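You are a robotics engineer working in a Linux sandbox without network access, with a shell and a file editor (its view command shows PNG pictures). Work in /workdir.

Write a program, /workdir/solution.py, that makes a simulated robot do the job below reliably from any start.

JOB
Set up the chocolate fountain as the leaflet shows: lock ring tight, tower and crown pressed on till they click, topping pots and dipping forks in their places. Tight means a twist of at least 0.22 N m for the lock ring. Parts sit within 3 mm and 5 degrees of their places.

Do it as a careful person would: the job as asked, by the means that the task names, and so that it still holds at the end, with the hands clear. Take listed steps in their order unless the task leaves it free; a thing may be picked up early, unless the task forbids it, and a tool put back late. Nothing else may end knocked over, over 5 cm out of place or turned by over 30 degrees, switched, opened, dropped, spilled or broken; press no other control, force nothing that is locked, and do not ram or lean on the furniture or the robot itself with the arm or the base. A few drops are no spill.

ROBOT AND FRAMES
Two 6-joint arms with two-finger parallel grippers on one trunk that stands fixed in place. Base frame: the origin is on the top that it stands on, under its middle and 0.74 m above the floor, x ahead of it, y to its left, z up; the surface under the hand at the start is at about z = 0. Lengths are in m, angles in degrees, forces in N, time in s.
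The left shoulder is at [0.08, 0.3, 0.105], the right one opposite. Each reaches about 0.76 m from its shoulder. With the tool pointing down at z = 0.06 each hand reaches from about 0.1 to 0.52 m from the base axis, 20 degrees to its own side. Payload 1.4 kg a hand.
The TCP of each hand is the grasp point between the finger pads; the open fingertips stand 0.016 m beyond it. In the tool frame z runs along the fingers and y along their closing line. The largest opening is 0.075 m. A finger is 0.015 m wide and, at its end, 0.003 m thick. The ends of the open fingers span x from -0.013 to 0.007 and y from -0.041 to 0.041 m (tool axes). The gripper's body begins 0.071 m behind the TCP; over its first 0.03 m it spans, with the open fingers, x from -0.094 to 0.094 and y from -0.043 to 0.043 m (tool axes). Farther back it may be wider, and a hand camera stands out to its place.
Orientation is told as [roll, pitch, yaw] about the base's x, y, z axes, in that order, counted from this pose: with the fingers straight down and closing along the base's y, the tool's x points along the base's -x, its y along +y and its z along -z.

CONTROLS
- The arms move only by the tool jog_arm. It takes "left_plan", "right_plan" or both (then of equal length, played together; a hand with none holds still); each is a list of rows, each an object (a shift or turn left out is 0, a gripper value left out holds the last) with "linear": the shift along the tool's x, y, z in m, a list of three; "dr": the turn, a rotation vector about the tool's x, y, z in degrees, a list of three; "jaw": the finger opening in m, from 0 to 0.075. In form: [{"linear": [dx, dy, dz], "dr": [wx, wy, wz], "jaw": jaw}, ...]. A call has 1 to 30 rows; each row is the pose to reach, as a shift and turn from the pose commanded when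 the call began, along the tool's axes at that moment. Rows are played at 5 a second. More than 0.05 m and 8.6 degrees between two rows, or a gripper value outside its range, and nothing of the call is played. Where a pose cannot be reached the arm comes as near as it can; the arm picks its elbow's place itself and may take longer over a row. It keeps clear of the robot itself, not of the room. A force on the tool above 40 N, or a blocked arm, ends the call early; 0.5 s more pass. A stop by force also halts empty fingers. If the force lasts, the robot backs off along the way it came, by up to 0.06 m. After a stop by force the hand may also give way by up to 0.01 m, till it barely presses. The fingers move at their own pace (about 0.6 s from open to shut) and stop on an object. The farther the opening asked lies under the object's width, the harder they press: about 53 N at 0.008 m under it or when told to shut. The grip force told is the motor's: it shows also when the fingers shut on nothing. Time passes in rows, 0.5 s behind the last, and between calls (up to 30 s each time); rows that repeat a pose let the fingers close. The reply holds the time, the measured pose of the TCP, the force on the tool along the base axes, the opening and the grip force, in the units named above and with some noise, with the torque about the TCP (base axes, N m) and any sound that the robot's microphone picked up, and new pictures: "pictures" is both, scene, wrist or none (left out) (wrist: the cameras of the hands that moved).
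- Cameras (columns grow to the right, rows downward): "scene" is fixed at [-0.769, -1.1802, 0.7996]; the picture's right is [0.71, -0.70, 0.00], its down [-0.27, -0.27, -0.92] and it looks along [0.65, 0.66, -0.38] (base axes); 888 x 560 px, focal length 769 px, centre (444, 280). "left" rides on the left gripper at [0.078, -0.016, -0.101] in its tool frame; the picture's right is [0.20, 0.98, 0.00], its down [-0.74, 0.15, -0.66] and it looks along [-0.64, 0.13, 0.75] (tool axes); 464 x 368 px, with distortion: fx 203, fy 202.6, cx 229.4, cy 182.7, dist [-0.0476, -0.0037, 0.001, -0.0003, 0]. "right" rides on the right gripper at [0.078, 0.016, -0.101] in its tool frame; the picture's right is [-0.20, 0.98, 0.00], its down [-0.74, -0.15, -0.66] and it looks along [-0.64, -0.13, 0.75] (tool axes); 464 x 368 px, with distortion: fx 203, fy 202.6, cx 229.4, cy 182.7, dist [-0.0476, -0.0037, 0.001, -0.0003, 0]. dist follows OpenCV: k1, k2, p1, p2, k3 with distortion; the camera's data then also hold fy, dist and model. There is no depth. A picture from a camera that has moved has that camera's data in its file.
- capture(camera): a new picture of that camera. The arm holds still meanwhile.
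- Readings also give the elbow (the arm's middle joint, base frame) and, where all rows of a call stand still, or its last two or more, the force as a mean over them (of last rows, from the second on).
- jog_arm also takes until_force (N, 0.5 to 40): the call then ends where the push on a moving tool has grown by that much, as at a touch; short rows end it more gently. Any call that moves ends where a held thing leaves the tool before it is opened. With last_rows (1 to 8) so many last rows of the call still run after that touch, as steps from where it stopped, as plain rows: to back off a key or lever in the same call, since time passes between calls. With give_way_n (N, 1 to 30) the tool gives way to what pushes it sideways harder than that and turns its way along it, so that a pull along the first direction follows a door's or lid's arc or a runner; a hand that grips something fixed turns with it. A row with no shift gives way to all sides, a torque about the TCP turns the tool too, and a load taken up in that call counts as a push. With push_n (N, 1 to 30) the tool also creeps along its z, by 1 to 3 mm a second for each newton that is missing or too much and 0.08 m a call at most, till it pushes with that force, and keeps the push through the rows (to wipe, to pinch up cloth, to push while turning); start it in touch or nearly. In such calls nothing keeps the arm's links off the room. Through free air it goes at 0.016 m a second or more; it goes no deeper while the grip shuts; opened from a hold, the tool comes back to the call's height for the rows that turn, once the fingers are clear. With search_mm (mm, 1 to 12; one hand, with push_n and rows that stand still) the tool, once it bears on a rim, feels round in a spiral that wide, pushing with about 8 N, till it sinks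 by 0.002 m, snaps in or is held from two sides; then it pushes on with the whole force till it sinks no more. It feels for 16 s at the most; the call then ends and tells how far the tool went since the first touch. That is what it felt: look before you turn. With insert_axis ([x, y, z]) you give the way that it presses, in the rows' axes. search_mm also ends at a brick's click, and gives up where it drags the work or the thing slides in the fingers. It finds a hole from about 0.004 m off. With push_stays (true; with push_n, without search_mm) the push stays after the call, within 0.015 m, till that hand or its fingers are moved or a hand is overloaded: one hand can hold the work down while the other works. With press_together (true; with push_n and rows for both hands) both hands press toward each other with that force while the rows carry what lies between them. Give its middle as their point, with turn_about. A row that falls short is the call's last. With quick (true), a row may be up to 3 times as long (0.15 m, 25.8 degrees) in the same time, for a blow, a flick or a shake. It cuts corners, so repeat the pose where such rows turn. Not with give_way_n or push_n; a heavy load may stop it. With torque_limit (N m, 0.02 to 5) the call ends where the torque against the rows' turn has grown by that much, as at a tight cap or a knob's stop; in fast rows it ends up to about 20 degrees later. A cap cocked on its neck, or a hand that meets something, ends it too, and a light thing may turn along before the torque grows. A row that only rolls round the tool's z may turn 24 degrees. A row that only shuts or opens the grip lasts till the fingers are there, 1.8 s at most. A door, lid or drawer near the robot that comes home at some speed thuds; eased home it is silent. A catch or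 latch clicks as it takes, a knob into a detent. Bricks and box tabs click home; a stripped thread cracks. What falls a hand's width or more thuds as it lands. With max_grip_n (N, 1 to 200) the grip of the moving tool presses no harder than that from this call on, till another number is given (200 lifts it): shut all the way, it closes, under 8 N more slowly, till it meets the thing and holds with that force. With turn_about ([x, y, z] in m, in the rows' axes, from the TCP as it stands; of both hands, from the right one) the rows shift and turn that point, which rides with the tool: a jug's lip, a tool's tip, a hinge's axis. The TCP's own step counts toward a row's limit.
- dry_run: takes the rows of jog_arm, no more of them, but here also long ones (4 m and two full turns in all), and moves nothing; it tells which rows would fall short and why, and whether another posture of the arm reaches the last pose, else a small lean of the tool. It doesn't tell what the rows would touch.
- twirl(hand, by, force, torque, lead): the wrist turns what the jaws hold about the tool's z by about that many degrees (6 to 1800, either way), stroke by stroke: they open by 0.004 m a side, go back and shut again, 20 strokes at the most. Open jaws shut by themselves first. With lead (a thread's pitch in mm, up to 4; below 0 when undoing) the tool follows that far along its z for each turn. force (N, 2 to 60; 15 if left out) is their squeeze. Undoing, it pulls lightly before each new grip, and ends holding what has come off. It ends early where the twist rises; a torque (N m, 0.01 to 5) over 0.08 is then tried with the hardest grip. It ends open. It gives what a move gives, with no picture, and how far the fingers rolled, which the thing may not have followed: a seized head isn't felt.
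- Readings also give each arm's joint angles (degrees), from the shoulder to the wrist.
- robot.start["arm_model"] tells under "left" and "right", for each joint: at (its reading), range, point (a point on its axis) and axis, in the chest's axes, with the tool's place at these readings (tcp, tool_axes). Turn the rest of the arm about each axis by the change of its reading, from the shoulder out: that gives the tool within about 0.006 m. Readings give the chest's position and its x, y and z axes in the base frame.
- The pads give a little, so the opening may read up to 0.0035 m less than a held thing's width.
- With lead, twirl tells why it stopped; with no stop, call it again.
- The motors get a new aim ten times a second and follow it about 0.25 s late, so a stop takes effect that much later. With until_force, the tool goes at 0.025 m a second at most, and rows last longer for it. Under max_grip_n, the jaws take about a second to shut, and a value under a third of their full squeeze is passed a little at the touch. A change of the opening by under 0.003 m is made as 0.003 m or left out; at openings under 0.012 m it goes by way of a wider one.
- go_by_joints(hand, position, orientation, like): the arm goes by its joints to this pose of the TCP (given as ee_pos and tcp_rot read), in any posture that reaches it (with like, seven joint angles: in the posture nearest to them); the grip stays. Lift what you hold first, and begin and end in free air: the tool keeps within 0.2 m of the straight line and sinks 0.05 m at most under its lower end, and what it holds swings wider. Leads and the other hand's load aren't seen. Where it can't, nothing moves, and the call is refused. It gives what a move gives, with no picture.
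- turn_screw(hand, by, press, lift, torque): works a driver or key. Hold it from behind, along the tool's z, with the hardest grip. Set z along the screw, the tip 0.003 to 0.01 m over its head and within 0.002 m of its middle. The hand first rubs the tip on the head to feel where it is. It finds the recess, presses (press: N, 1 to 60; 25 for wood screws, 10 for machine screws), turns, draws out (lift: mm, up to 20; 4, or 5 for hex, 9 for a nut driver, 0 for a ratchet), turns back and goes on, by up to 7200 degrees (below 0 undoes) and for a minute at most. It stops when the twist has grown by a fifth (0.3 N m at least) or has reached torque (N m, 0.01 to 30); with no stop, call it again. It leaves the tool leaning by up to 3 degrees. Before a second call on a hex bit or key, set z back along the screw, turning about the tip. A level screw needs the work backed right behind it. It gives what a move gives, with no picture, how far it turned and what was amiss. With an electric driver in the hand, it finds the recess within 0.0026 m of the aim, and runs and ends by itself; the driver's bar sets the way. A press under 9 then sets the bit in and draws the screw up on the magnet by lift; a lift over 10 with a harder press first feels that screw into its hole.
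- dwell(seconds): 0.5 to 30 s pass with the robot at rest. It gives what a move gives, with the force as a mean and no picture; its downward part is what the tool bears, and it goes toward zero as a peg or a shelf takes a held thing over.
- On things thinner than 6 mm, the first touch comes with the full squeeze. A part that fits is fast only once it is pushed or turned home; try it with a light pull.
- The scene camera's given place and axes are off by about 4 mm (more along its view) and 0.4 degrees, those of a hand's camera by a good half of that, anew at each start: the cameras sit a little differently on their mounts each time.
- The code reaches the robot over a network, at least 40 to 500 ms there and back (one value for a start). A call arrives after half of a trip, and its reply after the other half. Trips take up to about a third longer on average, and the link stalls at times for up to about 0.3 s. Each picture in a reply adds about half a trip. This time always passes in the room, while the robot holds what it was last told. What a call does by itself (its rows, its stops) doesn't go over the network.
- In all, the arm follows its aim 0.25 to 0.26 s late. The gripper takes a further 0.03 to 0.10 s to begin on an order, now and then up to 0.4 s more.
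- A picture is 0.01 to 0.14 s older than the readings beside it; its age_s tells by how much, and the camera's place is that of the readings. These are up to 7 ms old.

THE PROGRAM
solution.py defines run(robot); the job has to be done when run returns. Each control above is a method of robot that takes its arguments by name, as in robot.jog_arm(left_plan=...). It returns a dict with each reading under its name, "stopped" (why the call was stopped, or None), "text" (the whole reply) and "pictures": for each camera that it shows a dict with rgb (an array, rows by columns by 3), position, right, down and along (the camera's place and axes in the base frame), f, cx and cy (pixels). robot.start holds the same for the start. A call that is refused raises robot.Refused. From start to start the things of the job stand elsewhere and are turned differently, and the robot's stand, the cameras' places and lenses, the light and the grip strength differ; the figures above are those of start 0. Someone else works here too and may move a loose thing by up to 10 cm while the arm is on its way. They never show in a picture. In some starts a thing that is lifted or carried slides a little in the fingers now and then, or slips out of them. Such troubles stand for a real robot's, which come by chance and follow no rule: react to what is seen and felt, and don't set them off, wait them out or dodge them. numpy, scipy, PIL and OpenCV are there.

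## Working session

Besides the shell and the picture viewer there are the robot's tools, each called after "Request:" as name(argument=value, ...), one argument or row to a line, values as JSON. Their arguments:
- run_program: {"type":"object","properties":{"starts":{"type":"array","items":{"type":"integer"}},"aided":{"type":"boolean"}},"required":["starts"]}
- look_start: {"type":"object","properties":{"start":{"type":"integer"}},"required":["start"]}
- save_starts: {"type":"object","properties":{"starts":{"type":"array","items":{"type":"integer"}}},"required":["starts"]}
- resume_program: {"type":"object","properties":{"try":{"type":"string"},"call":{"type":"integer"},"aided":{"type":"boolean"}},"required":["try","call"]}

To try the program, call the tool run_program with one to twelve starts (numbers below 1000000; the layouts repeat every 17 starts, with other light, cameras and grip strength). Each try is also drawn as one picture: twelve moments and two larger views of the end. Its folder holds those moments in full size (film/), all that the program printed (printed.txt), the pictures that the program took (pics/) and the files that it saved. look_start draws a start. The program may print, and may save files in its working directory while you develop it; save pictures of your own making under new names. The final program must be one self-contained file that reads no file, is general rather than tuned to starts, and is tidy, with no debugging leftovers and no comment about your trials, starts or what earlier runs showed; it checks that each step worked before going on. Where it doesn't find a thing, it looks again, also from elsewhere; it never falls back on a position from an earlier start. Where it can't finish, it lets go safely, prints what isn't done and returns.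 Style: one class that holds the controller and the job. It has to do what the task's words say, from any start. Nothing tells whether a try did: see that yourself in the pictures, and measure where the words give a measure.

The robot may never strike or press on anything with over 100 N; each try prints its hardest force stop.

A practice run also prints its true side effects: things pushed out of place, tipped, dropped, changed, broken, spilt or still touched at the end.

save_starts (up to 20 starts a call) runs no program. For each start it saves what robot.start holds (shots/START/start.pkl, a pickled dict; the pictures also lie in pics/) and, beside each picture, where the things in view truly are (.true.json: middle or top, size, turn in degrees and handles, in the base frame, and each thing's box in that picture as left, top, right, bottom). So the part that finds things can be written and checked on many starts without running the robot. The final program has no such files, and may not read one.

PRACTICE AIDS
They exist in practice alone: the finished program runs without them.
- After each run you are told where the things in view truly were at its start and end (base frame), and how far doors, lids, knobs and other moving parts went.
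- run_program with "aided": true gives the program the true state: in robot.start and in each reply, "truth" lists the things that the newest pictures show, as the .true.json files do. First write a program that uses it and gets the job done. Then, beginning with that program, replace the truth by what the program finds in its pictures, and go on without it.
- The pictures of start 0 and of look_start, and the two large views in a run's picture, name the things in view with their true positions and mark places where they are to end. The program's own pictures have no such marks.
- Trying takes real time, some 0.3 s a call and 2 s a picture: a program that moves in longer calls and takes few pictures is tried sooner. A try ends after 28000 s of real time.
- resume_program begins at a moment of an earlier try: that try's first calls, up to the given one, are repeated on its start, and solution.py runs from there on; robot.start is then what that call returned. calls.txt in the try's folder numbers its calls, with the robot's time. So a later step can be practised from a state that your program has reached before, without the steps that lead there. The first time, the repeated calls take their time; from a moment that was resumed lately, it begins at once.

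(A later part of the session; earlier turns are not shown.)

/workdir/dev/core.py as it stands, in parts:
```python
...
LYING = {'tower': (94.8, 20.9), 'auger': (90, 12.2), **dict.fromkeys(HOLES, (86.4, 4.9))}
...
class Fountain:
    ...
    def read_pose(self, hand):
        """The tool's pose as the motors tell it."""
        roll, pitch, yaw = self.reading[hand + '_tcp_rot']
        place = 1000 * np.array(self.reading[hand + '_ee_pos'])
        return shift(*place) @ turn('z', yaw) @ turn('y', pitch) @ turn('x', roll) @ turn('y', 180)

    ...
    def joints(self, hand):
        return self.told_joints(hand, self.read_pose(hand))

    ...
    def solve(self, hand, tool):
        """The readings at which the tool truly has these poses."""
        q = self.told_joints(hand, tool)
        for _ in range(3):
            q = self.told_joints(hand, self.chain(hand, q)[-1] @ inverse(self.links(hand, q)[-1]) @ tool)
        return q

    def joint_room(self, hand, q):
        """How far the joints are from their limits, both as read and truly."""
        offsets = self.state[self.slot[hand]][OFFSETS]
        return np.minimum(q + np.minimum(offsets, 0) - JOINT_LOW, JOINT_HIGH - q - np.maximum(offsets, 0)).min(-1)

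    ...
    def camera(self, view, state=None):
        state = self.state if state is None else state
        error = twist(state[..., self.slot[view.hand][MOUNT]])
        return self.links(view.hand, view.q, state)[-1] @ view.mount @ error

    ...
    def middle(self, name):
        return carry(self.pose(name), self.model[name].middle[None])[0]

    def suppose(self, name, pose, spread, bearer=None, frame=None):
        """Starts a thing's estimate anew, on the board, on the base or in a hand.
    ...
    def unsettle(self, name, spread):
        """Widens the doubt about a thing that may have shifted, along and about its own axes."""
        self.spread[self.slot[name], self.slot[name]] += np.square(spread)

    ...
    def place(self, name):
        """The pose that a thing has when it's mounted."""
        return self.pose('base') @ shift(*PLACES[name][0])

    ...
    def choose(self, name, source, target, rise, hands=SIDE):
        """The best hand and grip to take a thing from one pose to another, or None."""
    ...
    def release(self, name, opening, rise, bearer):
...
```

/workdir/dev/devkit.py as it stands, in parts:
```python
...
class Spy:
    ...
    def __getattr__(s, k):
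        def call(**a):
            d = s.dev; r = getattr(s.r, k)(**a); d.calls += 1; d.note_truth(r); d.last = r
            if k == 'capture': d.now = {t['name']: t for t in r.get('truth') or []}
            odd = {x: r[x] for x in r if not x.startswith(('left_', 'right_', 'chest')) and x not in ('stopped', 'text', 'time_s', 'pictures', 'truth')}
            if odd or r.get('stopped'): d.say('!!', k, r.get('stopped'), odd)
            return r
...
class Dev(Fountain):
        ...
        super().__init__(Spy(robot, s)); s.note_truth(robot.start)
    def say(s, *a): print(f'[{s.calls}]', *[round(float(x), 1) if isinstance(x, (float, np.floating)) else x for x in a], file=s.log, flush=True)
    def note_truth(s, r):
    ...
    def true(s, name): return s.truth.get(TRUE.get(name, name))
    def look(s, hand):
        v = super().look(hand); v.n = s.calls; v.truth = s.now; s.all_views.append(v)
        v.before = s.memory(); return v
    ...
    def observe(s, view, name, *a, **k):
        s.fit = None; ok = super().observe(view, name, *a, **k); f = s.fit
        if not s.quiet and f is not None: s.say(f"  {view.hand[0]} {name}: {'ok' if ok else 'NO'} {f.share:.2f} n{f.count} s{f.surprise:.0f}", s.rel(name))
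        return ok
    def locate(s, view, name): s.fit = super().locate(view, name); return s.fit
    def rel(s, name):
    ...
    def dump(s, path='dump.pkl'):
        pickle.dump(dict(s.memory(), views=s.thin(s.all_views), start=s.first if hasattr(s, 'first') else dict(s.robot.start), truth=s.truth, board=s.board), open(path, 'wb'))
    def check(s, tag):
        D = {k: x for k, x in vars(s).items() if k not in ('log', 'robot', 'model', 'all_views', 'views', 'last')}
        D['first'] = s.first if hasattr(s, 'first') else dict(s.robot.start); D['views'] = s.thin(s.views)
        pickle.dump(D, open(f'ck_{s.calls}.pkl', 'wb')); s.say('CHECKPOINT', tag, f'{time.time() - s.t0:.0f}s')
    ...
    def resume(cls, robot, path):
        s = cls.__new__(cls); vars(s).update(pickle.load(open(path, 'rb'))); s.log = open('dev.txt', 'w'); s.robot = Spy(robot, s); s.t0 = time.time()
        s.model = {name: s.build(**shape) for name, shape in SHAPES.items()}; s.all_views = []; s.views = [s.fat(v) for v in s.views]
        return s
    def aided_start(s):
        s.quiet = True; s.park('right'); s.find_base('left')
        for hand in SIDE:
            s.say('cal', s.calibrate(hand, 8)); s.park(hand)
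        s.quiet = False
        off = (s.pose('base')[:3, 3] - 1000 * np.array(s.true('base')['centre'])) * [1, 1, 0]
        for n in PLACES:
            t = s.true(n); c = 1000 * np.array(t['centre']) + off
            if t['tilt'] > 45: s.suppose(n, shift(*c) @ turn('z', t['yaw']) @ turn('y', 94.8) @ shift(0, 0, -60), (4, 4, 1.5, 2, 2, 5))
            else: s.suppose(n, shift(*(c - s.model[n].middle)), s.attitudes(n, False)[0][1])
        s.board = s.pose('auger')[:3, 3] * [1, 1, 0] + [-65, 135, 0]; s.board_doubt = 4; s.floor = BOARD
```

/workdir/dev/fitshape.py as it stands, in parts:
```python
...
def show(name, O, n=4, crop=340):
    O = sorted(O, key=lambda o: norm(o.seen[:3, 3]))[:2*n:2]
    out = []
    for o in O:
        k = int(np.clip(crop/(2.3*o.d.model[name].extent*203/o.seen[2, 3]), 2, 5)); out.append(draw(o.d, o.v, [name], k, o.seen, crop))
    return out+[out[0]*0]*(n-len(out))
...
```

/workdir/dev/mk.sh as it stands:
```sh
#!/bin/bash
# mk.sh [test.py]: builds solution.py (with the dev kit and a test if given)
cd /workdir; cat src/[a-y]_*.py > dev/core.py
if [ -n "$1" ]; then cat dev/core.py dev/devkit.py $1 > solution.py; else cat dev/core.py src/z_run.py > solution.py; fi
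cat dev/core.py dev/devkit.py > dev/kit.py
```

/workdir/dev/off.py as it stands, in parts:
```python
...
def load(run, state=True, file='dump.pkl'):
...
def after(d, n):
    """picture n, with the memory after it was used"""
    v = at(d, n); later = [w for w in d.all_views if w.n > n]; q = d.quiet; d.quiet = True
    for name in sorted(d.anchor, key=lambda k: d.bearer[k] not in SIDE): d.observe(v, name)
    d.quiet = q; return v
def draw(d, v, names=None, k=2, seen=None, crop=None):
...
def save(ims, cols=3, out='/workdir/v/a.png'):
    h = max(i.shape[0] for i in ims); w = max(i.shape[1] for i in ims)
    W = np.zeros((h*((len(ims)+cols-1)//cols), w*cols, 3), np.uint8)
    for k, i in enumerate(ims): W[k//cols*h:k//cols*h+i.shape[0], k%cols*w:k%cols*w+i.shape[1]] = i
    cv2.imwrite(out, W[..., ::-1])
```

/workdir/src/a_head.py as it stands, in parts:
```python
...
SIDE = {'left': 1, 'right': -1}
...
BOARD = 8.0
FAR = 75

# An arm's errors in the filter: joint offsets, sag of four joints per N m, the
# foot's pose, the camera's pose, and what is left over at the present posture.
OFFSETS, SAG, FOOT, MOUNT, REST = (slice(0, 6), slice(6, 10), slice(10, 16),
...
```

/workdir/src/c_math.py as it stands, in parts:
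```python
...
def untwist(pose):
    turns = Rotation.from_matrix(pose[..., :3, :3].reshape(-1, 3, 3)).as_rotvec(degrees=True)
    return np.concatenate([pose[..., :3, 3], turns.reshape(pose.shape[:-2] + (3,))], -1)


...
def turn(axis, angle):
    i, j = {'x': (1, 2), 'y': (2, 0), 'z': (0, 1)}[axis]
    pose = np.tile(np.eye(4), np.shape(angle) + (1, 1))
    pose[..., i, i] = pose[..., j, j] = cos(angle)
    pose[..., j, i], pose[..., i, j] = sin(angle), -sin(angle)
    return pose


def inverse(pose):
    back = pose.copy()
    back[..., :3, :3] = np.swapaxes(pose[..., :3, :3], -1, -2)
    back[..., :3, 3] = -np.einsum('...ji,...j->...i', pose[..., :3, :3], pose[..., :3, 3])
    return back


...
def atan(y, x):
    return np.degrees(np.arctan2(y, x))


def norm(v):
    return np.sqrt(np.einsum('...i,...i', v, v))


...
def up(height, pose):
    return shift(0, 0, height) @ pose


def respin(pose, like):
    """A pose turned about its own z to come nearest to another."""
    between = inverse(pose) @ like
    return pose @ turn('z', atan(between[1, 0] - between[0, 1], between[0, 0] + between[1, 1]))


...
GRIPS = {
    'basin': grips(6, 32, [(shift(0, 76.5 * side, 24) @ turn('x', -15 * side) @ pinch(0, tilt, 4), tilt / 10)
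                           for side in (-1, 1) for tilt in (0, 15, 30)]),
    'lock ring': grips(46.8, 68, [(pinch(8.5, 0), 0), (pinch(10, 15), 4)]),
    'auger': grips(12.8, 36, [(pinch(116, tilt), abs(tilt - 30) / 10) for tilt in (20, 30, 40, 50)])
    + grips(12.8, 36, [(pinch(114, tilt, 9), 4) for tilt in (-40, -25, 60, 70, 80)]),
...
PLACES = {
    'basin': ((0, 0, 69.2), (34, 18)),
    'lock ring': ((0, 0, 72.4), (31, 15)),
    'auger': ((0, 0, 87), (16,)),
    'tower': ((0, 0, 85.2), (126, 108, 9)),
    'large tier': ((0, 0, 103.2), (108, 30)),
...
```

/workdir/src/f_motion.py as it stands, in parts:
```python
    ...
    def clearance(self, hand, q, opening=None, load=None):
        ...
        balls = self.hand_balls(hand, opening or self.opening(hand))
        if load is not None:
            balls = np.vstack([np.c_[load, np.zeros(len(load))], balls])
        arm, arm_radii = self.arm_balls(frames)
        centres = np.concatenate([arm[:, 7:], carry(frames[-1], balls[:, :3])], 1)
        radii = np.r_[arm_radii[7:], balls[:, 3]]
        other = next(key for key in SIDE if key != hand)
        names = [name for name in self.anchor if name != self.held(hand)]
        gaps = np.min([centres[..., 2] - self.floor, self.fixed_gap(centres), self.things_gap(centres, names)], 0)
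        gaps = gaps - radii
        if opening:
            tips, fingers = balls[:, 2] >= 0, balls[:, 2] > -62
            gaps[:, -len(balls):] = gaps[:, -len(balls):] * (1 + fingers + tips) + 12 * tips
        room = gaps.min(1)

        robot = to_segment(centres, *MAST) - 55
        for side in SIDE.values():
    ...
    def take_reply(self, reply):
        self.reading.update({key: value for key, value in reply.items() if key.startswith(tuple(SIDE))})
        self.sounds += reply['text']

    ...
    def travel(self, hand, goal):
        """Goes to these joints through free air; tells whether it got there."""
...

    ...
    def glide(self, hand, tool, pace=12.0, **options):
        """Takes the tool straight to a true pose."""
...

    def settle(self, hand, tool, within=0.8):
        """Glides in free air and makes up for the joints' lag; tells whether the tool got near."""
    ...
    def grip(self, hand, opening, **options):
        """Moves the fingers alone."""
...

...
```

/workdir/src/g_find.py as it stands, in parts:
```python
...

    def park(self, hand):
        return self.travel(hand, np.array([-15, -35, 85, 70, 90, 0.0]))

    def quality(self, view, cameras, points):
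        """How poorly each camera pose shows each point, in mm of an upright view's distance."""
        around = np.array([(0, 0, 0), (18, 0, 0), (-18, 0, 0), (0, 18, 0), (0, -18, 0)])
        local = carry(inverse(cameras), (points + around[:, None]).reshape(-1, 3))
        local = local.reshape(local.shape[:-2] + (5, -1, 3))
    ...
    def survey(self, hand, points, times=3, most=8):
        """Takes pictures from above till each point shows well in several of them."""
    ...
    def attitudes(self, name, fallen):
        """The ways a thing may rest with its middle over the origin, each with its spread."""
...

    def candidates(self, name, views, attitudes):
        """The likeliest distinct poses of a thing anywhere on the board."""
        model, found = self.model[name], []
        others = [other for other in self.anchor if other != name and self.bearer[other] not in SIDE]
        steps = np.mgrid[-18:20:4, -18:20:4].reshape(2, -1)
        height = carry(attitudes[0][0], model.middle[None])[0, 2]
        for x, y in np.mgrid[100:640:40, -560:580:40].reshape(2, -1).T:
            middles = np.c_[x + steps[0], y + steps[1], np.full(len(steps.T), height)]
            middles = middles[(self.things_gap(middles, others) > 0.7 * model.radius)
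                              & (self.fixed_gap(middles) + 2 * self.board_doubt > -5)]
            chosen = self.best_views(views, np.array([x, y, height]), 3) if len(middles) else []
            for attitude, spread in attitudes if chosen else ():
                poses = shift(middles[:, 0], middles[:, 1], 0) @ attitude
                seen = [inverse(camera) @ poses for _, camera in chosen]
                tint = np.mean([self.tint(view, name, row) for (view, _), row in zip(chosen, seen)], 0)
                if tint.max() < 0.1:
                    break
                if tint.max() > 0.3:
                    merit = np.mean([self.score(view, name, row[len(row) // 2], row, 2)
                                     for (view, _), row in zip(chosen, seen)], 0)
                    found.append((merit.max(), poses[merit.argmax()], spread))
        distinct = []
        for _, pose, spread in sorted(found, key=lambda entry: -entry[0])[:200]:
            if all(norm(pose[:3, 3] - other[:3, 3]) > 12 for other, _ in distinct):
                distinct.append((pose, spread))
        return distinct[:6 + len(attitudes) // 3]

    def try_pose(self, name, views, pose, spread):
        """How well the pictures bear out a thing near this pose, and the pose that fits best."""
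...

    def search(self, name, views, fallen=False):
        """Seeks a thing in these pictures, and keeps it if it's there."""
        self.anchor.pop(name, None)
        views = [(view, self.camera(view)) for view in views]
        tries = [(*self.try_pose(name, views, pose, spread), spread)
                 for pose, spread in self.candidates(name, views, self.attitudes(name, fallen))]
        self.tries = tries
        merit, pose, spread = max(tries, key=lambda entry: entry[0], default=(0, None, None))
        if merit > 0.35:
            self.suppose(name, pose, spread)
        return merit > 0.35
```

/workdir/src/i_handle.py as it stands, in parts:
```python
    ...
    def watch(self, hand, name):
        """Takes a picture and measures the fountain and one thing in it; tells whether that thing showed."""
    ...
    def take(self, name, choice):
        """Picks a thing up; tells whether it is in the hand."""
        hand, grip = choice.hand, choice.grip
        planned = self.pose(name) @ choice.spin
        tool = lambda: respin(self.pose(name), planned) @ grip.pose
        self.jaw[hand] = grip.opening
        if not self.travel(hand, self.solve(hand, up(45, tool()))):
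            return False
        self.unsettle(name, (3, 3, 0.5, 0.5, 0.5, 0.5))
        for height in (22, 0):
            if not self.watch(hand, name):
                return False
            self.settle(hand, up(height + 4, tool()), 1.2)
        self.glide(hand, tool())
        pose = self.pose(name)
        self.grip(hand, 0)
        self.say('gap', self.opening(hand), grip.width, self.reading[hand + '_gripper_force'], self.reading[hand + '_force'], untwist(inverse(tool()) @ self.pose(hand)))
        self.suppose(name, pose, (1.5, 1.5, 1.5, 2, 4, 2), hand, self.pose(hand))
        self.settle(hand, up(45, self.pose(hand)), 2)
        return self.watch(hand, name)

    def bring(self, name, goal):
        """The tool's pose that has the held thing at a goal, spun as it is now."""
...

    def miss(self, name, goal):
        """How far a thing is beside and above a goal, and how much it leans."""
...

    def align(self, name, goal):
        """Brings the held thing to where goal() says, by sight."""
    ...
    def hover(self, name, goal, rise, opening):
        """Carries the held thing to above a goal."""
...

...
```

Request:
run_program(
  starts=[0],
  aided=true,
)

```text
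start 0: the program crashed; ended at 156 s after 83 calls; force stops 0; side effects: none; picture: runs/016_start0/film.png
truly, at the start (base frame, m): fountain base middle [0.227, 0.022, 0.06], turned -105.0 degrees; fountain basin middle [0.277, 0.324, 0.023], turned 47.0 degrees; auger middle [0.41, -0.105, 0.07], turned -90.0 degrees; large tier middle [0.295, -0.225, 0.023], turned -90.0 degrees; medium tier middle [0.34, -0.346, 0.022], turned -90.0 degrees; small tier middle [0.405, -0.267, 0.021], turned -90.0 degrees; pink topping pot middle [0.483, 0.308, 0.024], turned -54.0 degrees; white topping pot middle [0.523, 0.441, 0.022], turned 40.0 degrees; red dipping fork middle [0.482, -0.372, 0.066], turned -90.0 degrees; teal dipping fork middle [0.482, -0.288, 0.066], turned -90.0 degrees; yellow dipping fork middle [0.482, -0.33, 0.066], turned -90.0 degrees; lock ring middle [0.47, 0.173, 0.019], turned -101.0 degrees; fountain tower middle [0.458, -0.152, 0.029], turned 97.0 degrees; fountain crown middle [0.438, 0.049, 0.019], turned 37.0 degrees; fork holder middle [0.482, -0.33, 0.023], turned 0.0 degrees; pink t-shirt middle [0.316, -0.529, 0.032], its own corners (two of the hem, then the upper outer ends) [[0.32, -0.608, 0.001], [0.312, -0.536, 0.001], [0.414, -0.48, 0.001], [0.239, -0.584, 0.001]], the middle of its top edge [0.338, -0.445, 0.005], 20% lying open
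truly, at the end (base frame, m): fountain base middle [0.227, 0.022, 0.06], turned -105.0 degrees; fountain basin middle [0.228, 0.022, 0.093], turned -24.0 degrees; auger middle [0.408, -0.105, 0.07], turned -90.0 degrees; large tier middle [0.295, -0.225, 0.023], turned -90.0 degrees; medium tier middle [0.34, -0.346, 0.022], turned -90.0 degrees; small tier middle [0.405, -0.267, 0.021], turned -90.0 degrees; pink topping pot middle [0.483, 0.308, 0.024], turned -54.0 degrees; white topping pot middle [0.523, 0.441, 0.022], turned 40.0 degrees; red dipping fork middle [0.482, -0.372, 0.066], turned -90.0 degrees; teal dipping fork middle [0.482, -0.288, 0.066], turned -90.0 degrees; yellow dipping fork middle [0.482, -0.33, 0.066], turned -90.0 degrees; lock ring middle [0.45, 0.222, 0.019], turned -104.0 degrees; fountain tower middle [0.436, -0.153, 0.029], turned 178.0 degrees; fountain crown middle [0.438, 0.049, 0.019], turned 37.0 degrees; fountain board middle [0.345, 0.03, 0.012], turned -90.0 degrees; leaflet middle [0.627, 0.03, 0.133], turned -90.0 degrees
Traceback (most recent call last):
  File "solution.py", line 1245, in run
    d.say('hover', d.hover(n, d.place(n), gates[0] + 15, c.grip.opening))
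                   ~~~~~~~^^^^^^^^^^^^^^^^^^^^^^^^^^^^^^^^^^^^^^^^^^^^^^
  File "solution.py", line 1153, in hover
    grip = inverse(self.pose(name)) @ self.pose(hand)
                                      ~~~~~~~~~^^^^^^
  File "solution.py", line 596, in pose
    pose = self.anchor[name] @ twist(state[..., self.slot[name]])
           ~~~~~~~~~~~^^^^^^
KeyError: None
```

```bash
cd /workdir && cat runs/016_start0/dev.txt | sed 's/  */ /g'; cat runs/016_start0/printed.txt
```

```text
[1] !! jog_arm None {"right joints allow a turn about the tool's z of": [130.0, -130.0]}
[2] !! jog_arm None {"left joints allow a turn about the tool's z of": [140.0, -100.0]}
[3] !! capture None {'taken': ''}
[4] !! jog_arm None {"left joints allow a turn about the tool's z of": [150.0, -90.0]}
[5] !! capture None {'taken': ''}
[6] !! jog_arm None {"left joints allow a turn about the tool's z of": [120.0, -130.0]}
[7] !! capture None {'taken': ''}
[8] !! jog_arm None {"left joints allow a turn about the tool's z of": [20.0, -220.0]}
[9] !! capture None {'taken': ''}
[10] !! jog_arm None {"left joints allow a turn about the tool's z of": [20.0, -240.0]}
[11] !! capture None {'taken': ''}
[12] !! jog_arm None {"left joints allow a turn about the tool's z of": [10.0, -240.0]}
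[13] !! capture None {'taken': ''}
[14] !! jog_arm None {"left joints allow a turn about the tool's z of": [190.0, -90.0]}
[15] !! jog_arm None {"left joints allow a turn about the tool's z of": [230.0, -40.0]}
[16] !! capture None {'taken': ''}
[17] !! jog_arm None {"left joints allow a turn about the tool's z of": [240.0, -10.0]}
[18] !! capture None {'taken': ''}
[19] !! jog_arm None {"left joints allow a turn about the tool's z of": [240.0, 0.0]}
[20] !! capture None {'taken': ''}
[20] cal 8
[21] !! jog_arm None {"left joints allow a turn about the tool's z of": [130.0, -130.0]}
[22] !! jog_arm None {"right joints allow a turn about the tool's z of": [90.0, -160.0]}
[23] !! capture None {'taken': ''}
[24] !! jog_arm None {"right joints allow a turn about the tool's z of": [40.0, -30.0]}
[25] !! capture None {'taken': ''}
[26] !! jog_arm None {"right joints allow a turn about the tool's z of": [0.0, -240.0]}
[27] !! capture None {'taken': ''}
[28] !! jog_arm None {"right joints allow a turn about the tool's z of": [0.0, -240.0]}
[29] !! capture None {'taken': ''}
[30] !! jog_arm None {"right joints allow a turn about the tool's z of": [170.0, -70.0]}
[31] !! jog_arm None {"right joints allow a turn about the tool's z of": [170.0, -70.0]}
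[32] !! capture None {'taken': ''}
[33] !! jog_arm None {"right joints allow a turn about the tool's z of": [250.0, 0.0]}
[34] !! capture None {'taken': ''}
[35] !! jog_arm None {"right joints allow a turn about the tool's z of": [240.0, 0.0]}
[36] !! capture None {'taken': ''}
[37] !! jog_arm None {"right joints allow a turn about the tool's z of": [240.0, -10.0]}
[38] !! capture None {'taken': ''}
[38] cal 8
[39] !! jog_arm None {"right joints allow a turn about the tool's z of": [130.0, -130.0]}
[39] CHECKPOINT start 116s
[40] !! jog_arm None {"left joints allow a turn about the tool's z of": [130.0, -120.0]}
[41] !! capture None {'taken': ''}
[41] l basin: ok 0.67 n542 s4 [ 49.4 301.8 24. ] lean 0.5 true [ 50 302 23] 0
[41] l base: ok 0.52 n520 s3 [ 0. 0. 59.5] lean 0.0 true [ 0 0 60] 0
[42] !! jog_arm None {"left joints allow a turn about the tool's z of": [130.0, -120.0]}
[43] !! jog_arm None {"left joints allow a turn about the tool's z of": [130.0, -120.0]}
[44] !! jog_arm None {"left joints allow a turn about the tool's z of": [130.0, -120.0]}
[45] !! jog_arm None {"left joints allow a turn about the tool's z of": [130.0, -120.0]}
[46] !! capture None {'taken': ''}
[46] l basin: ok 0.66 n558 s4 [ 49.3 302.7 23.7] lean 0.7 true [ 50 302 23] 0
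[46] l base: ok 0.46 n487 s3 [ 0. 0. 59.5] lean 0.0 true [ 0 0 60] 0
[47] !! jog_arm None {"left joints allow a turn about the tool's z of": [130.0, -120.0]}
[48] !! jog_arm None {"left joints allow a turn about the tool's z of": [130.0, -120.0]}
[49] !! jog_arm None {"left joints allow a turn about the tool's z of": [130.0, -120.0]}
[50] !! jog_arm None {"left joints allow a turn about the tool's z of": [130.0, -120.0]}
[50] gap 5.0 6 52.7 [0.1, -0.2, 1.0] [-0.2 1.5 0.5 -0.4 0. 0.1]
[51] !! jog_arm None {"left joints allow a turn about the tool's z of": [130.0, -120.0]}
[52] !! jog_arm None {"left joints allow a turn about the tool's z of": [130.0, -120.0]}
[53] !! jog_arm None {"left joints allow a turn about the tool's z of": [130.0, -120.0]}
[54] !! capture None {'taken': ''}
[54] l basin: ok 0.47 n502 s5 [ 53.8 300.5 67.3] lean 2.3 true [ 55 299 68] 1
[54] l base: ok 0.48 n539 s2 [ 0. 0. 59.5] lean 0.0 true [ 0 0 60] 0
[54] take True
[54] CHECKPOINT taken 146s
[55] !! jog_arm None {"left joints allow a turn about the tool's z of": [110.0, -140.0]}
[55] hover True
[56] !! jog_arm None {"left joints allow a turn about the tool's z of": [110.0, -140.0]}
[57] !! jog_arm None {"left joints allow a turn about the tool's z of": [110.0, -140.0]}
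[58] !! jog_arm None {"left joints allow a turn about the tool's z of": [110.0, -140.0]}
[59] !! jog_arm None {"left joints allow a turn about the tool's z of": [110.0, -140.0]}
[60] !! capture None {'taken': ''}
[60] l basin: ok 0.53 n499 s4 [ -0.6 0.6 130.7] lean 0.4 true [ 0 0 131] 1
[60] l base: ok 0.63 n423 s2 [ 0. 0. 59.5] lean 0.0 true [ 0 0 60] 0
[60] align 1.3 -0.0 0.4 [ -1.3 0.4 131.2] lean 0.4 true [ 0 0 131] 1
[61] !! jog_arm None {"left joints allow a turn about the tool's z of": [110.0, -140.0]}
[62] !! jog_arm None {"left joints allow a turn about the tool's z of": [110.0, -140.0]}
[63] !! jog_arm None {"left joints allow a turn about the tool's z of": [110.0, -140.0]}
[64] !! jog_arm None {"left joints allow a turn about the tool's z of": [110.0, -140.0]}
[65] !! capture None {'taken': ''}
[65] l basin: ok 0.52 n494 s1 [ -0.1 -0.1 132. ] lean 0.5 true [ 1 -1 132] 2
[65] l base: ok 0.63 n449 s1 [ 0. 0. 59.5] lean 0.0 true [ 0 0 60] 0
[65] align 0.2 0.9 0.5 [ -0.3 -0. 132.1] lean 0.5 true [ 1 -1 132] 2
[65] True
[66] !! jog_arm None {"left joints allow a turn about the tool's z of": [110.0, -140.0]}
[67] !! jog_arm None {"left joints allow a turn about the tool's z of": [110.0, -140.0]}
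[68] !! jog_arm None {"left joints allow a turn about the tool's z of": [110.0, -140.0]}
[69] !! jog_arm None {"left joints allow a turn about the tool's z of": [110.0, -140.0]}
[70] !! capture None {'taken': ''}
[70] l basin: ok 0.51 n489 s0 [ 0. -1.4 114.5] lean 0.4 true [ 0 -3 115] 2
[70] l base: ok 0.63 n419 s7 [ 0. 0. 59.5] lean 0.0 true [ 0 0 60] 0
[70] align 1.9 -0.7 0.4 [ -0.6 -1.7 114.5] lean 0.4 true [ 0 -3 115] 2
[71] !! jog_arm None {"left joints allow a turn about the tool's z of": [110.0, -140.0]}
[72] !! jog_arm None {"left joints allow a turn about the tool's z of": [110.0, -140.0]}
[73] !! jog_arm None {"left joints allow a turn about the tool's z of": [110.0, -140.0]}
[74] !! jog_arm None {"left joints allow a turn about the tool's z of": [110.0, -140.0]}
[75] !! capture None {'taken': ''}
[75] l basin: ok 0.52 n481 s1 [ -0.1 0.2 114.2] lean 0.2 true [ 1 -1 114] 1
[75] l base: ok 0.61 n413 s1 [ 0. 0. 59.5] lean 0.0 true [ 0 0 60] 0
[75] align 0.3 -0.9 0.2 [ -0.1 0.2 114.2] lean 0.2 true [ 1 -1 114] 1
[75] True
[76] !! jog_arm None {"left joints allow a turn about the tool's z of": [110.0, -140.0]}
[76] down (1.0908929628807447, 1.7218117690376715, 0.23732633301981723) [0.2, 0.0, 1.1]
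[77] !! capture None {'taken': ''}
[77] l basin: ok 0.51 n475 s2 [ 0.1 1. 94. ] lean 0.1 true [ 1 0 94] 1
[77] l base: ok 0.53 n402 s1 [ 0. 0. 59.5] lean 0.0 true [ 0 0 60] 0
[78] !! jog_arm None {"left joints allow a turn about the tool's z of": [110.0, -140.0]}
[79] !! jog_arm None {"left joints allow a turn about the tool's z of": [110.0, -140.0]}
[80] !! jog_arm None {"left joints allow a turn about the tool's z of": [110.0, -140.0]}
[81] !! capture None {'taken': ''}
[81] l basin: ok 0.62 n488 s0 [ 0.4 1.1 94.4] lean 0.4 true [ 1 0 93] 0
[81] l base: ok 0.58 n347 s2 [ 0. 0. 59.5] lean 0.0 true [ 0 0 60] 0
[81] rel True (0.7927354237626264, 2.166961298945367, 0.452410495003499)
[81] CHECKPOINT basin 205s
[82] !! jog_arm None {"left joints allow a turn about the tool's z of": [120.0, -120.0]}
[83] !! capture None {'taken': ''}
[83] l lock ring: NO 0.18 n194 s1 [242.3 151.5 19. ] lean 0.0 true [223 200 19] 0
[83] take False
[83] CHECKPOINT taken 213s
Traceback (most recent call last):
  File "solution.py", line 1245, in run
    d.say('hover', d.hover(n, d.place(n), gates[0] + 15, c.grip.opening))
                   ~~~~~~~^^^^^^^^^^^^^^^^^^^^^^^^^^^^^^^^^^^^^^^^^^^^^^
  File "solution.py", line 1153, in hover
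    grip = inverse(self.pose(name)) @ self.pose(hand)
                                      ~~~~~~~~~^^^^^^
  File "solution.py", line 596, in pose
    pose = self.anchor[name] @ twist(state[..., self.slot[name]])
           ~~~~~~~~~~~^^^^^^
KeyError: None
```

```bash
cd /workdir && cat > dev/ed.py <<'E'
def sub(path, a, b):
    path = '/workdir/' + path; s = open(path).read(); assert a in s, (path, a); open(path, 'w').write(s.replace(a, b, 1))
def between(path, a, b, new):
    """replaces from a up to (not including) b; b None = to the end"""
    path = '/workdir/' + path; s = open(path).read(); i = s.index(a); j = len(s) if b is None else s.index(b, i + 1); open(path, 'w').write(s[:i] + new + s[j:])
E
cd dev && python - <<'E'
from ed import *
sub('dev/devkit.py', "if not x.startswith(('left_', 'right_', 'chest')) and x not in ('stopped',", "if not x.startswith(('left_', 'right_', 'chest')) and 'joints allow' not in x and x not in ('taken', 'stopped',")
sub('dev/devkit.py', "s.board_doubt = 4; s.floor = BOARD", "s.board_doubt = 4; s.floor = 48")
sub('dev/devkit.py', "if not s.quiet and f is not None:", "if not s.quiet and f is not None and (not ok or name == getattr(s, 'focus', name)):")
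sub('dev/devkit.py', "    def locate(", "    def watch(s, hand, name): s.focus = name; return super().watch(hand, name)\n    def locate(")
sub('dev/devkit.py', "round(float(x), 1) if isinstance(x, (float, np.floating)) else x", "round(float(x), 1) if isinstance(x, (float, np.floating)) else np.array(x) if isinstance(x, tuple) else x")
sub('src/f_motion.py', "centres[..., 2] - self.floor,", "centres[..., 2] - (BOARD if opening else self.floor),")
sub('src/g_find.py', '''    def candidates(self, name, views, attitudes):
        """The likeliest distinct poses of a thing anywhere on the board."""''', '''    def candidates(self, name, views, attitudes, cells):
        """The likeliest distinct poses of a thing in these 40 mm cells of the board."""''')
sub('src/g_find.py', "for x, y in np.mgrid[100:640:40, -560:580:40].reshape(2, -1).T:", "for x, y in cells:")
between('src/g_find.py', '    def search(', None, '''    def search(self, name, views, cells):
        """Seeks a thing in these pictures, and keeps it if it's there."""
        self.anchor.pop(name, None)
        views = [(view, self.camera(view)) for view in views]
        for fallen in (False, True)[:1 + (name in LYING)]:
            tries = [(*self.try_pose(name, views, pose, spread), spread)
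                     for pose, spread in self.candidates(name, views, self.attitudes(name, fallen), cells)]
            self.tries = tries
            merit, pose, spread = max(tries, key=lambda entry: entry[0], default=(0, None, None))
            if merit > 0.35:
                self.suppose(name, pose, spread)
                return True
        return False

    def find(self, name):
        """Looks anew for a thing: round the place where it was, then all over the board."""
        areas = [CELLS]
        if name in self.anchor:
            areas.insert(0, CELLS[norm(CELLS - self.middle(name)[:2]) < 140])
            del self.anchor[name]
        for cells in areas:
            views = []
            for hand, side in SIDE.items():
                own = cells[(side * cells[:, 1] > 0) if len(cells) > 60 else np.full(len(cells), side * cells[:, 1].mean() > 0)]
                if len(own):
                    self.make_way(hand)
                    views += self.survey(hand, np.c_[own, np.full(len(own), 25.0)])
            if self.search(name, views, cells):
                return True
        return False
''')
sub('src/g_find.py', '''    def park(self, hand):
        return self.travel(hand, np.array([-15, -35, 85, 70, 90, 0.0]))
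''', '''    def park(self, hand):
        return norm(self.joints(hand) - PARKED) < 5 or self.travel(hand, PARKED)

    def make_way(self, hand):
        """Parks the other arm."""
        return all(self.park(other) for other in SIDE if other != hand)
''')
sub('src/a_head.py', "FAR = 75\n", "FAR = 75\nPARKED = np.array([-15, -35, 85, 70, 90, 0.0])\nCELLS = np.mgrid[100:640:40, -560:580:40].reshape(2, -1).T\n")
sub('src/i_handle.py', "        self.jaw[hand] = grip.opening\n", "        self.make_way(hand)\n        self.jaw[hand] = grip.opening\n")
E
cat >> devkit.py <<'E'
    def fetch(s, n):
        for _ in range(3):
            c = s.choose(n, s.pose(n), s.place(n), PLACES[n][1][0] + 8); s.say(n, c.hand, c.merit, 'tilt', atan(c.grip.pose[0, 2], -c.grip.pose[2, 2]))
            if s.take(n, c): s.c = c; return c
            if s.bearer[n] in SIDE: raise RuntimeError('not seen in hand')
            s.quiet = True; s.say('find', s.find(n), [round(t[0], 2) for t in s.tries]); s.quiet = False
E
cat > x5.py <<'E'
def run(robot):
    d = Dev.resume(robot, '/workdir/runs/016_start0/ck_81.pkl'); d.floor = 48
    try:
        n = 'lock ring'; gates = PLACES[n][1]
        c = d.fetch(n); h = c.hand; d.check('taken')
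        d.say('hover', d.hover(n, d.place(n), gates[0] + 15, c.grip.opening))
        for g in gates: d.say(d.align(n, lambda: up(g + 5, d.place(n))))
        d.check('above')
        d.glide(h, d.bring(n, up(-3, d.place(n))), 5); d.say('down', d.miss(n, d.place(n)), d.reading[h + '_force'])
        d.watch(h, n); d.check('on')
    finally: d.dump()
E
./mk.sh dev/x5.py; cd ..; python -c "import solution"
```

```text
(no output)
```

Request:
resume_program(
  try="016_start0",
  call=81,
  aided=true,
)

```text
start 0: the program ran to its end; ended at 219 s after 37 calls; force stops 0; side effects: cf ring is still touched; picture: runs/017_start0/film.png
truly, at the start (base frame, m): fountain base middle [0.227, 0.022, 0.06], turned -105.0 degrees; fountain basin middle [0.277, 0.324, 0.023], turned 47.0 degrees; auger middle [0.41, -0.105, 0.07], turned -90.0 degrees; large tier middle [0.295, -0.225, 0.023], turned -90.0 degrees; medium tier middle [0.34, -0.346, 0.022], turned -90.0 degrees; small tier middle [0.405, -0.267, 0.021], turned -90.0 degrees; pink topping pot middle [0.483, 0.308, 0.024], turned -54.0 degrees; white topping pot middle [0.523, 0.441, 0.022], turned 40.0 degrees; red dipping fork middle [0.482, -0.372, 0.066], turned -90.0 degrees; teal dipping fork middle [0.482, -0.288, 0.066], turned -90.0 degrees; yellow dipping fork middle [0.482, -0.33, 0.066], turned -90.0 degrees; lock ring middle [0.47, 0.173, 0.019], turned -101.0 degrees; fountain tower middle [0.458, -0.152, 0.029], turned 97.0 degrees; fountain crown middle [0.438, 0.049, 0.019], turned 37.0 degrees; fork holder middle [0.482, -0.33, 0.023], turned 0.0 degrees; pink t-shirt middle [0.316, -0.529, 0.032], its own corners (two of the hem, then the upper outer ends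) [[0.32, -0.608, 0.001], [0.312, -0.536, 0.001], [0.414, -0.48, 0.001], [0.239, -0.584, 0.001]], the middle of its top edge [0.338, -0.445, 0.005], 20% lying open
truly, at the end (base frame, m): fountain base middle [0.227, 0.022, 0.06], turned -105.0 degrees; fountain basin middle [0.228, 0.022, 0.093], turned -24.0 degrees; auger middle [0.408, -0.105, 0.07], turned -90.0 degrees; large tier middle [0.295, -0.225, 0.023], turned -90.0 degrees; medium tier middle [0.34, -0.346, 0.022], turned -90.0 degrees; small tier middle [0.405, -0.267, 0.021], turned -90.0 degrees; white topping pot middle [0.523, 0.441, 0.022], turned 40.0 degrees; red dipping fork middle [0.482, -0.372, 0.066], turned -90.0 degrees; teal dipping fork middle [0.482, -0.288, 0.066], turned -90.0 degrees; yellow dipping fork middle [0.482, -0.33, 0.066], turned -90.0 degrees; lock ring middle [0.227, 0.022, 0.098], turned -140.0 degrees; fountain tower middle [0.436, -0.153, 0.029], turned 178.0 degrees; fountain crown middle [0.438, 0.049, 0.019], turned 37.0 degrees; fountain board middle [0.345, 0.03, 0.012], turned -90.0 degrees; leaflet middle [0.627, 0.03, 0.133], turned -90.0 degrees; pink t-shirt middle [0.316, -0.529, 0.032], its own corners (two of the hem, then the upper outer ends) [[0.32, -0.608, 0.001], [0.312, -0.536, 0.001], [0.414, -0.48, 0.001], [0.239, -0.584, 0.001]], the middle of its top edge [0.338, -0.445, 0.005], 20% lying open
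```

```bash
cd /workdir && cat > dev/log <<'E'
#!/bin/bash
# log [run]: the newest (or given) run's dev log
r=$(ls -d /workdir/runs/${1:-}* | tail -1); echo $r; sed 's/  */ /g; s/\[ /[/g' $r/dev.txt | cut -c1-${W:-260}
E
chmod +x dev/log; dev/log
```

```text
/workdir/runs/017_start0
[81] lock ring left 14.4 tilt 15.0
[83] l lock ring: NO 0.11 n193 s0 [242.3 151.5 19. ] lean 0.0 true [223 200 19] 0
[97] find True [0.71, 0.68, 0.09, 0.65, 0.05, 0.66]
[97] lock ring left 14.4 tilt 15.0
[99] l lock ring: ok 0.69 n203 s1 [224. 200.8 18.8] lean 0.6 true [223 200 19] 0
[101] l lock ring: ok 0.66 n212 s1 [223.8 200.6 18.8] lean 0.6 true [223 200 19] 0
[105] gap 45.9 46.8 52.9 [-0.5, 0.6, 0.1] [-0.3 -0.1 0.9 0.2 -0.2 -0.3]
[108] l lock ring: ok 0.63 n178 s1 [224.4 200.6 63.4] lean 0.8 true [223 201 64] 0
[108] CHECKPOINT taken 64s
[109] hover True
[113] l lock ring: ok 0.70 n180 s6 [-0.5 -0.2 127. ] lean 0.1 true [-1 0 128] 1
[113] align 0.1 -0.4 0.3 [-0. 0.1 127. ] lean 0.3 true [-1 0 128] 1
[113] True
[116] l lock ring: ok 0.67 n179 s1 [0.2 0. 111.6] lean 0.2 true [0 1 113] 1
[116] align 0.8 0.0 0.2 [0.6 0.5 111.4] lean 0.2 true [0 1 113] 1
[116] True
[116] CHECKPOINT above 85s
[117] down [0.8 4.7 0.8] [-0.3, -2.2, 6.3]
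[118] l lock ring: ok 0.53 n175 s1 [0.4 -0.4 96.3] lean 0.8 true [0 0 98] 0
[118] CHECKPOINT on 91s
```

```bash
cd /workdir/dev && cat > show.py <<'E'
from off import *
import sys
# show.py RUN k cols crop n1 n2 ... (n:name draws only that thing; n- draws nothing)
d=load(sys.argv[1]); k,cols,crop=map(int,sys.argv[2:5]); ims=[]
for a in sys.argv[5:]:
    n=int(a.split(':')[0].rstrip('-')); v=after(d,n); names=[] if a.endswith('-') else [x for x in d.anchor if a.split(':')[1] in x] if ':' in a else None
    ims.append(draw(d,v,names,k,crop=crop or None))
save(ims,cols)
E
python show.py 017 2 2 0 116 118-
```

```text
(no output)
```

View /workdir/v/a.png

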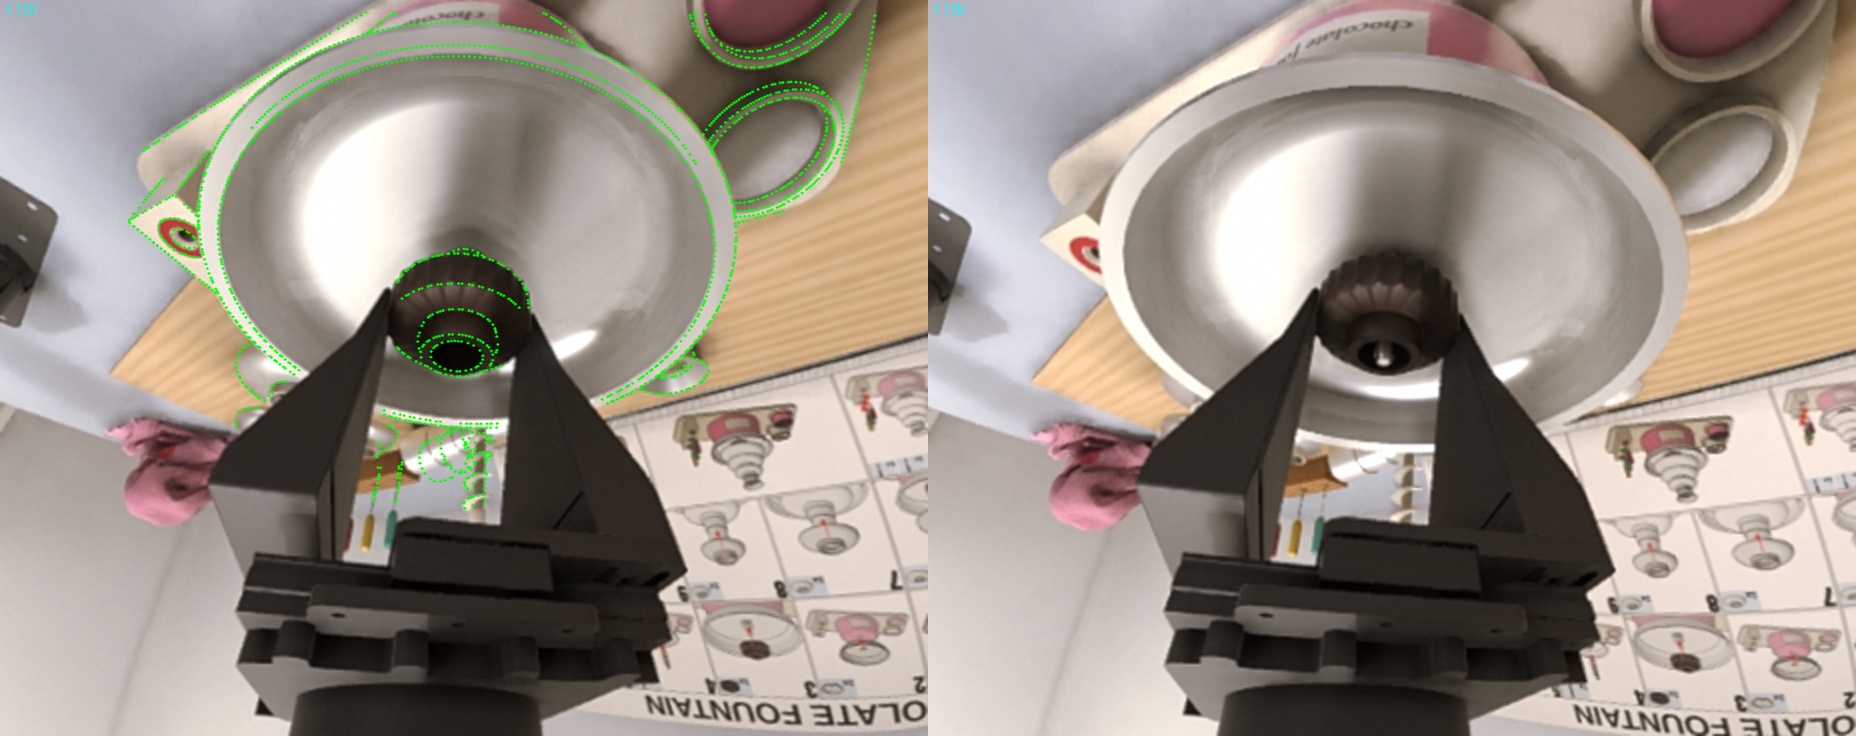

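```bash
cd /workdir/dev && cat > x5.py <<'E'
def run(robot):
    d = Dev.resume(robot, '/workdir/runs/017_start0/ck_118.pkl'); h = 'left'; n = 'lock ring'
    try:
        d.release(n, 62, 10, 'base')
        g = GRIPS[n][0].pose; T = d.pose(n) @ turn('z', np.arange(0, 360, 5.)) @ g
        q = d.solve(h, T); ok = d.joint_room(h, q) > 3; d.say('q6', q[ok, 5].min(), q[ok, 5].max(), q[ok].min(0), q[ok].max(0))
        T = T[np.argmin(abs(q[:, 5]))]
        d.settle(h, up(10, T)); d.watch(h, n); d.settle(h, respin(d.pose(n), T @ inverse(g)) @ g); d.check('over')
        for by, kw in ((180, {}), (180, {}), (720, dict(lead=3, torque=0.4))):
            r = d.robot.twirl(hand=h, by=by, **kw); d.take_reply(r); d.aim[h] = d.read_pose(h)
            d.say([l for l in r['text'].split('\n') if not l.startswith(('right', 'chest'))])
            d.unsettle(n, (0, 0, 3, 0, 0, 0)); d.watch(h, n); d.say(d.true(n), d.true('basin')['yaw'], d.true('base')['yaw'], d.joints(h), d.pose(h)[:3, 3] - d.pose(n)[:3, 3])
        d.check('twirled')
    finally: d.dump()
E
./mk.sh dev/x5.py
```

```text
(no output)
```

Request:
resume_program(
  try="017_start0",
  call=118,
  aided=true,
)

```text
start 0: the program ran to its end; ended at 391 s after 18 calls; force stops 0; side effects: none; picture: runs/018_start0/film.png
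truly, at the start (base frame, m): fountain base middle [0.227, 0.022, 0.06], turned -105.0 degrees; fountain basin middle [0.277, 0.324, 0.023], turned 47.0 degrees; auger middle [0.41, -0.105, 0.07], turned -90.0 degrees; large tier middle [0.295, -0.225, 0.023], turned -90.0 degrees; medium tier middle [0.34, -0.346, 0.022], turned -90.0 degrees; small tier middle [0.405, -0.267, 0.021], turned -90.0 degrees; pink topping pot middle [0.483, 0.308, 0.024], turned -54.0 degrees; white topping pot middle [0.523, 0.441, 0.022], turned 40.0 degrees; red dipping fork middle [0.482, -0.372, 0.066], turned -90.0 degrees; teal dipping fork middle [0.482, -0.288, 0.066], turned -90.0 degrees; yellow dipping fork middle [0.482, -0.33, 0.066], turned -90.0 degrees; lock ring middle [0.47, 0.173, 0.019], turned -101.0 degrees; fountain tower middle [0.458, -0.152, 0.029], turned 97.0 degrees; fountain crown middle [0.438, 0.049, 0.019], turned 37.0 degrees; fork holder middle [0.482, -0.33, 0.023], turned 0.0 degrees; pink t-shirt middle [0.316, -0.529, 0.032], its own corners (two of the hem, then the upper outer ends) [[0.32, -0.608, 0.001], [0.312, -0.536, 0.001], [0.414, -0.48, 0.001], [0.239, -0.584, 0.001]], the middle of its top edge [0.338, -0.445, 0.005], 20% lying open
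truly, at the end (base frame, m): fountain base middle [0.227, 0.022, 0.06], turned -105.0 degrees; fountain basin middle [0.227, 0.023, 0.093], turned -25.0 degrees; auger middle [0.409, -0.105, 0.07], turned -90.0 degrees; large tier middle [0.295, -0.225, 0.023], turned -90.0 degrees; medium tier middle [0.34, -0.346, 0.022], turned -90.0 degrees; small tier middle [0.405, -0.267, 0.021], turned -90.0 degrees; pink topping pot middle [0.483, 0.308, 0.024], turned -54.0 degrees; red dipping fork middle [0.482, -0.372, 0.066], turned -90.0 degrees; teal dipping fork middle [0.482, -0.288, 0.066], turned -90.0 degrees; yellow dipping fork middle [0.482, -0.33, 0.066], turned -90.0 degrees; lock ring middle [0.227, 0.022, 0.095], turned 47.0 degrees; fountain tower middle [0.433, -0.153, 0.028], turned 175.0 degrees; fountain crown middle [0.438, 0.049, 0.019], turned 37.0 degrees; fountain board middle [0.345, 0.03, 0.012], turned -90.0 degrees; pink t-shirt middle [0.316, -0.529, 0.032], its own corners (two of the hem, then the upper outer ends) [[0.32, -0.608, 0.001], [0.312, -0.536, 0.001], [0.414, -0.48, 0.001], [0.239, -0.584, 0.001]], the middle of its top edge [0.338, -0.445, 0.005], 20% lying open; leaflet middle [0.627, 0.03, 0.133], turned -90.0 degrees
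```

```bash
cd /workdir && W=900 dev/log; tail -8 runs/018_start0/calls.txt
```

```text
/workdir/runs/018_start0
[122] l lock ring: ok 0.61 n213 s0 [0.6 1.1 97.1] lean 0.4 true [0 0 98] 0
[122] q6 -111.6 114.6 [48.8 8.9 81.1 74.7 89.6 -111.6] [63.8 23.2 99.5 78.9 90. 114.6]
[127] l lock ring: ok 0.69 n231 s1 [0.3 0.9 97. ] lean 0.5 true [0 0 98] 0
[130] CHECKPOINT over 23s
[131] !! twirl None {'fingers rolled': 180.0, 'strokes': 3}
[131] ['time_s: 270.2', 'left_ee_pos: [0.2344, 0.0338, 0.1057]', 'left_tcp_rot: [-0.6, 2.3, -51.9]', 'left_force: [0.4, 0.6, -1.1]', 'left_mean force: [0.03, 0.25, 0.03]', 'left_moment: [-0.01, 0.03, 0.01]', 'left_finger_gap: 0.075', 'left_gripper_force: 0.1', 'left_joint angles: [55.9, 22.1, 0.0, 82.9, 77.2, 89.3, 4.0]', 'left_elbow: [0.127, 0.2008, 0.35]', 'fingers rolled: 180.0', 'strokes: 3']
[132] l lock ring: ok 0.63 n239 s4 [0.2 0.7 95.9] lean 0.6 true [0 0 97] 0
[132] {'name': 'lock ring', 'centre': [0.227, 0.022, 0.097], 'size': [0.047, 0.047, 0.022], 'yaw': 43.0, 'tilt': 0, 'foot_top_z': [0.086, 0.108]} -24.0 -105.0 [55.8 22.1 82.9 77.3 89.2 3.9] [-0.3 0.5 17.7]
[133] !! twirl None {'fingers rolled': 180.0, 'strokes': 3}
[133] ['time_s: 316.4', 'left_ee_pos: [0.2358, 0.0382, 0.1002]', 'left_tcp_rot: [-2.9, 1.4, -114.9]', 'left_force: [2.5, -1.0, -0.2]', 'left_mean force: [0.65, -0.63, 0.36]', 'left_moment: [-0.01, 0.02, 0.0]', 'left_finger_gap: 0.0747', 'left_gripper_force: 0.0', 'left_joint angles: [62.1, 18.1, 0.0, 89.5, 75.6, 89.4, -52.7]', 'left_elbow: [0.1078, 0.2097, 0.3559]', 'fingers rolled: 180.0', 'strokes: 3']
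[134] l lock ring: ok 0.51 n238 s4 [0.2 0.8 95.3] lean 0.5 true [0 0 96] 0
[134] l basin: NO 0.49 n666 s42 [0.3 1.9 93.3] lean 0.7 true [1 0 93] 0
[134] {'name': 'lock ring', 'centre': [0.227, 0.022, 0.096], 'size': [0.047, 0.047, 0.022], 'yaw': -135.0, 'tilt': 0, 'foot_top_z': [0.085, 0.107]} -25.0 -105.0 [62.2 18. 89.5 75.6 89.4 -52.7] [0. 3.6 13.2]
[135] !! twirl None {'fingers rolled': 181.0, 'strokes': 4}
[135] ['time_s: 390.8', 'left_ee_pos: [0.2361, 0.0387, 0.0992]', 'left_tcp_rot: [-2.0, -1.0, -157.9]', 'left_force: [1.1, -0.2, 0.1]', 'left_mean force: [0.4, -0.36, -0.18]', 'left_moment: [0.0, 0.01, 0.01]', 'left_finger_gap: 0.075', 'left_gripper_force: 0.1', 'left_joint angles: [63.6, 10.2, 0.0, 99.2, 72.7, 89.2, -94.4]', 'left_elbow: [0.0899, 0.2402, 0.3651]', 'fingers rolled: 181.0', 'strokes: 4']
[136] l lock ring: ok 0.58 n237 s3 [0.2 0.9 95.1] lean 0.4 true [0 0 95] 0
[136] {'name': 'lock ring', 'centre': [0.227, 0.022, 0.095], 'size': [0.047, 0.047, 0.022], 'yaw': 47.0, 'tilt': 0, 'foot_top_z': [0.084, 0.106]} -25.0 -105.0 [63.6 10.2 99.2 72.7 89.2 -94.4] [-1.9 2.4 15.1]
[136] CHECKPOINT twirled 271s
129 232.6 s jog_arm
130 233.6 s jog_arm
131 270.2 s twirl
132 270.6 s capture
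133 316.4 s twirl
134 316.7 s capture
135 390.8 s twirl
136 391.1 s capture
```

```bash
cd /workdir/dev && cat > x5.py <<'E'
def run(robot):
    d = Dev.resume(robot, '/workdir/runs/018_start0/ck_136.pkl'); h = 'left'; n = 'lock ring'
    try:
        g = GRIPS[n][0].pose; P = respin(d.pose(n), d.pose(h) @ inverse(g)) @ turn('z', 120)
        d.jaw[h] = 62; d.glide(h, P @ g); d.settle(h, P @ g); d.grip(h, 0); d.check('held')
        for a in (0, 2, 4, 6, 8, 10, 13, 16, 20, 25, 30, 40, 50):
            d.glide(h, P @ turn('z', -a) @ g); d.take_reply(d.robot.dwell(seconds=0.5)); r = d.last; d.look(h)
            d.say(a, untwist(inverse(P @ g) @ d.pose(h)), r['left_moment'], r['left_mean force'], d.true(n)['yaw'], d.true(n)['centre'][2], d.true('basin')['yaw'], d.true('base')['yaw'], d.true('base')['centre'])
    finally: d.dump()
E
./mk.sh dev/x5.py
```

```text
(no output)
```

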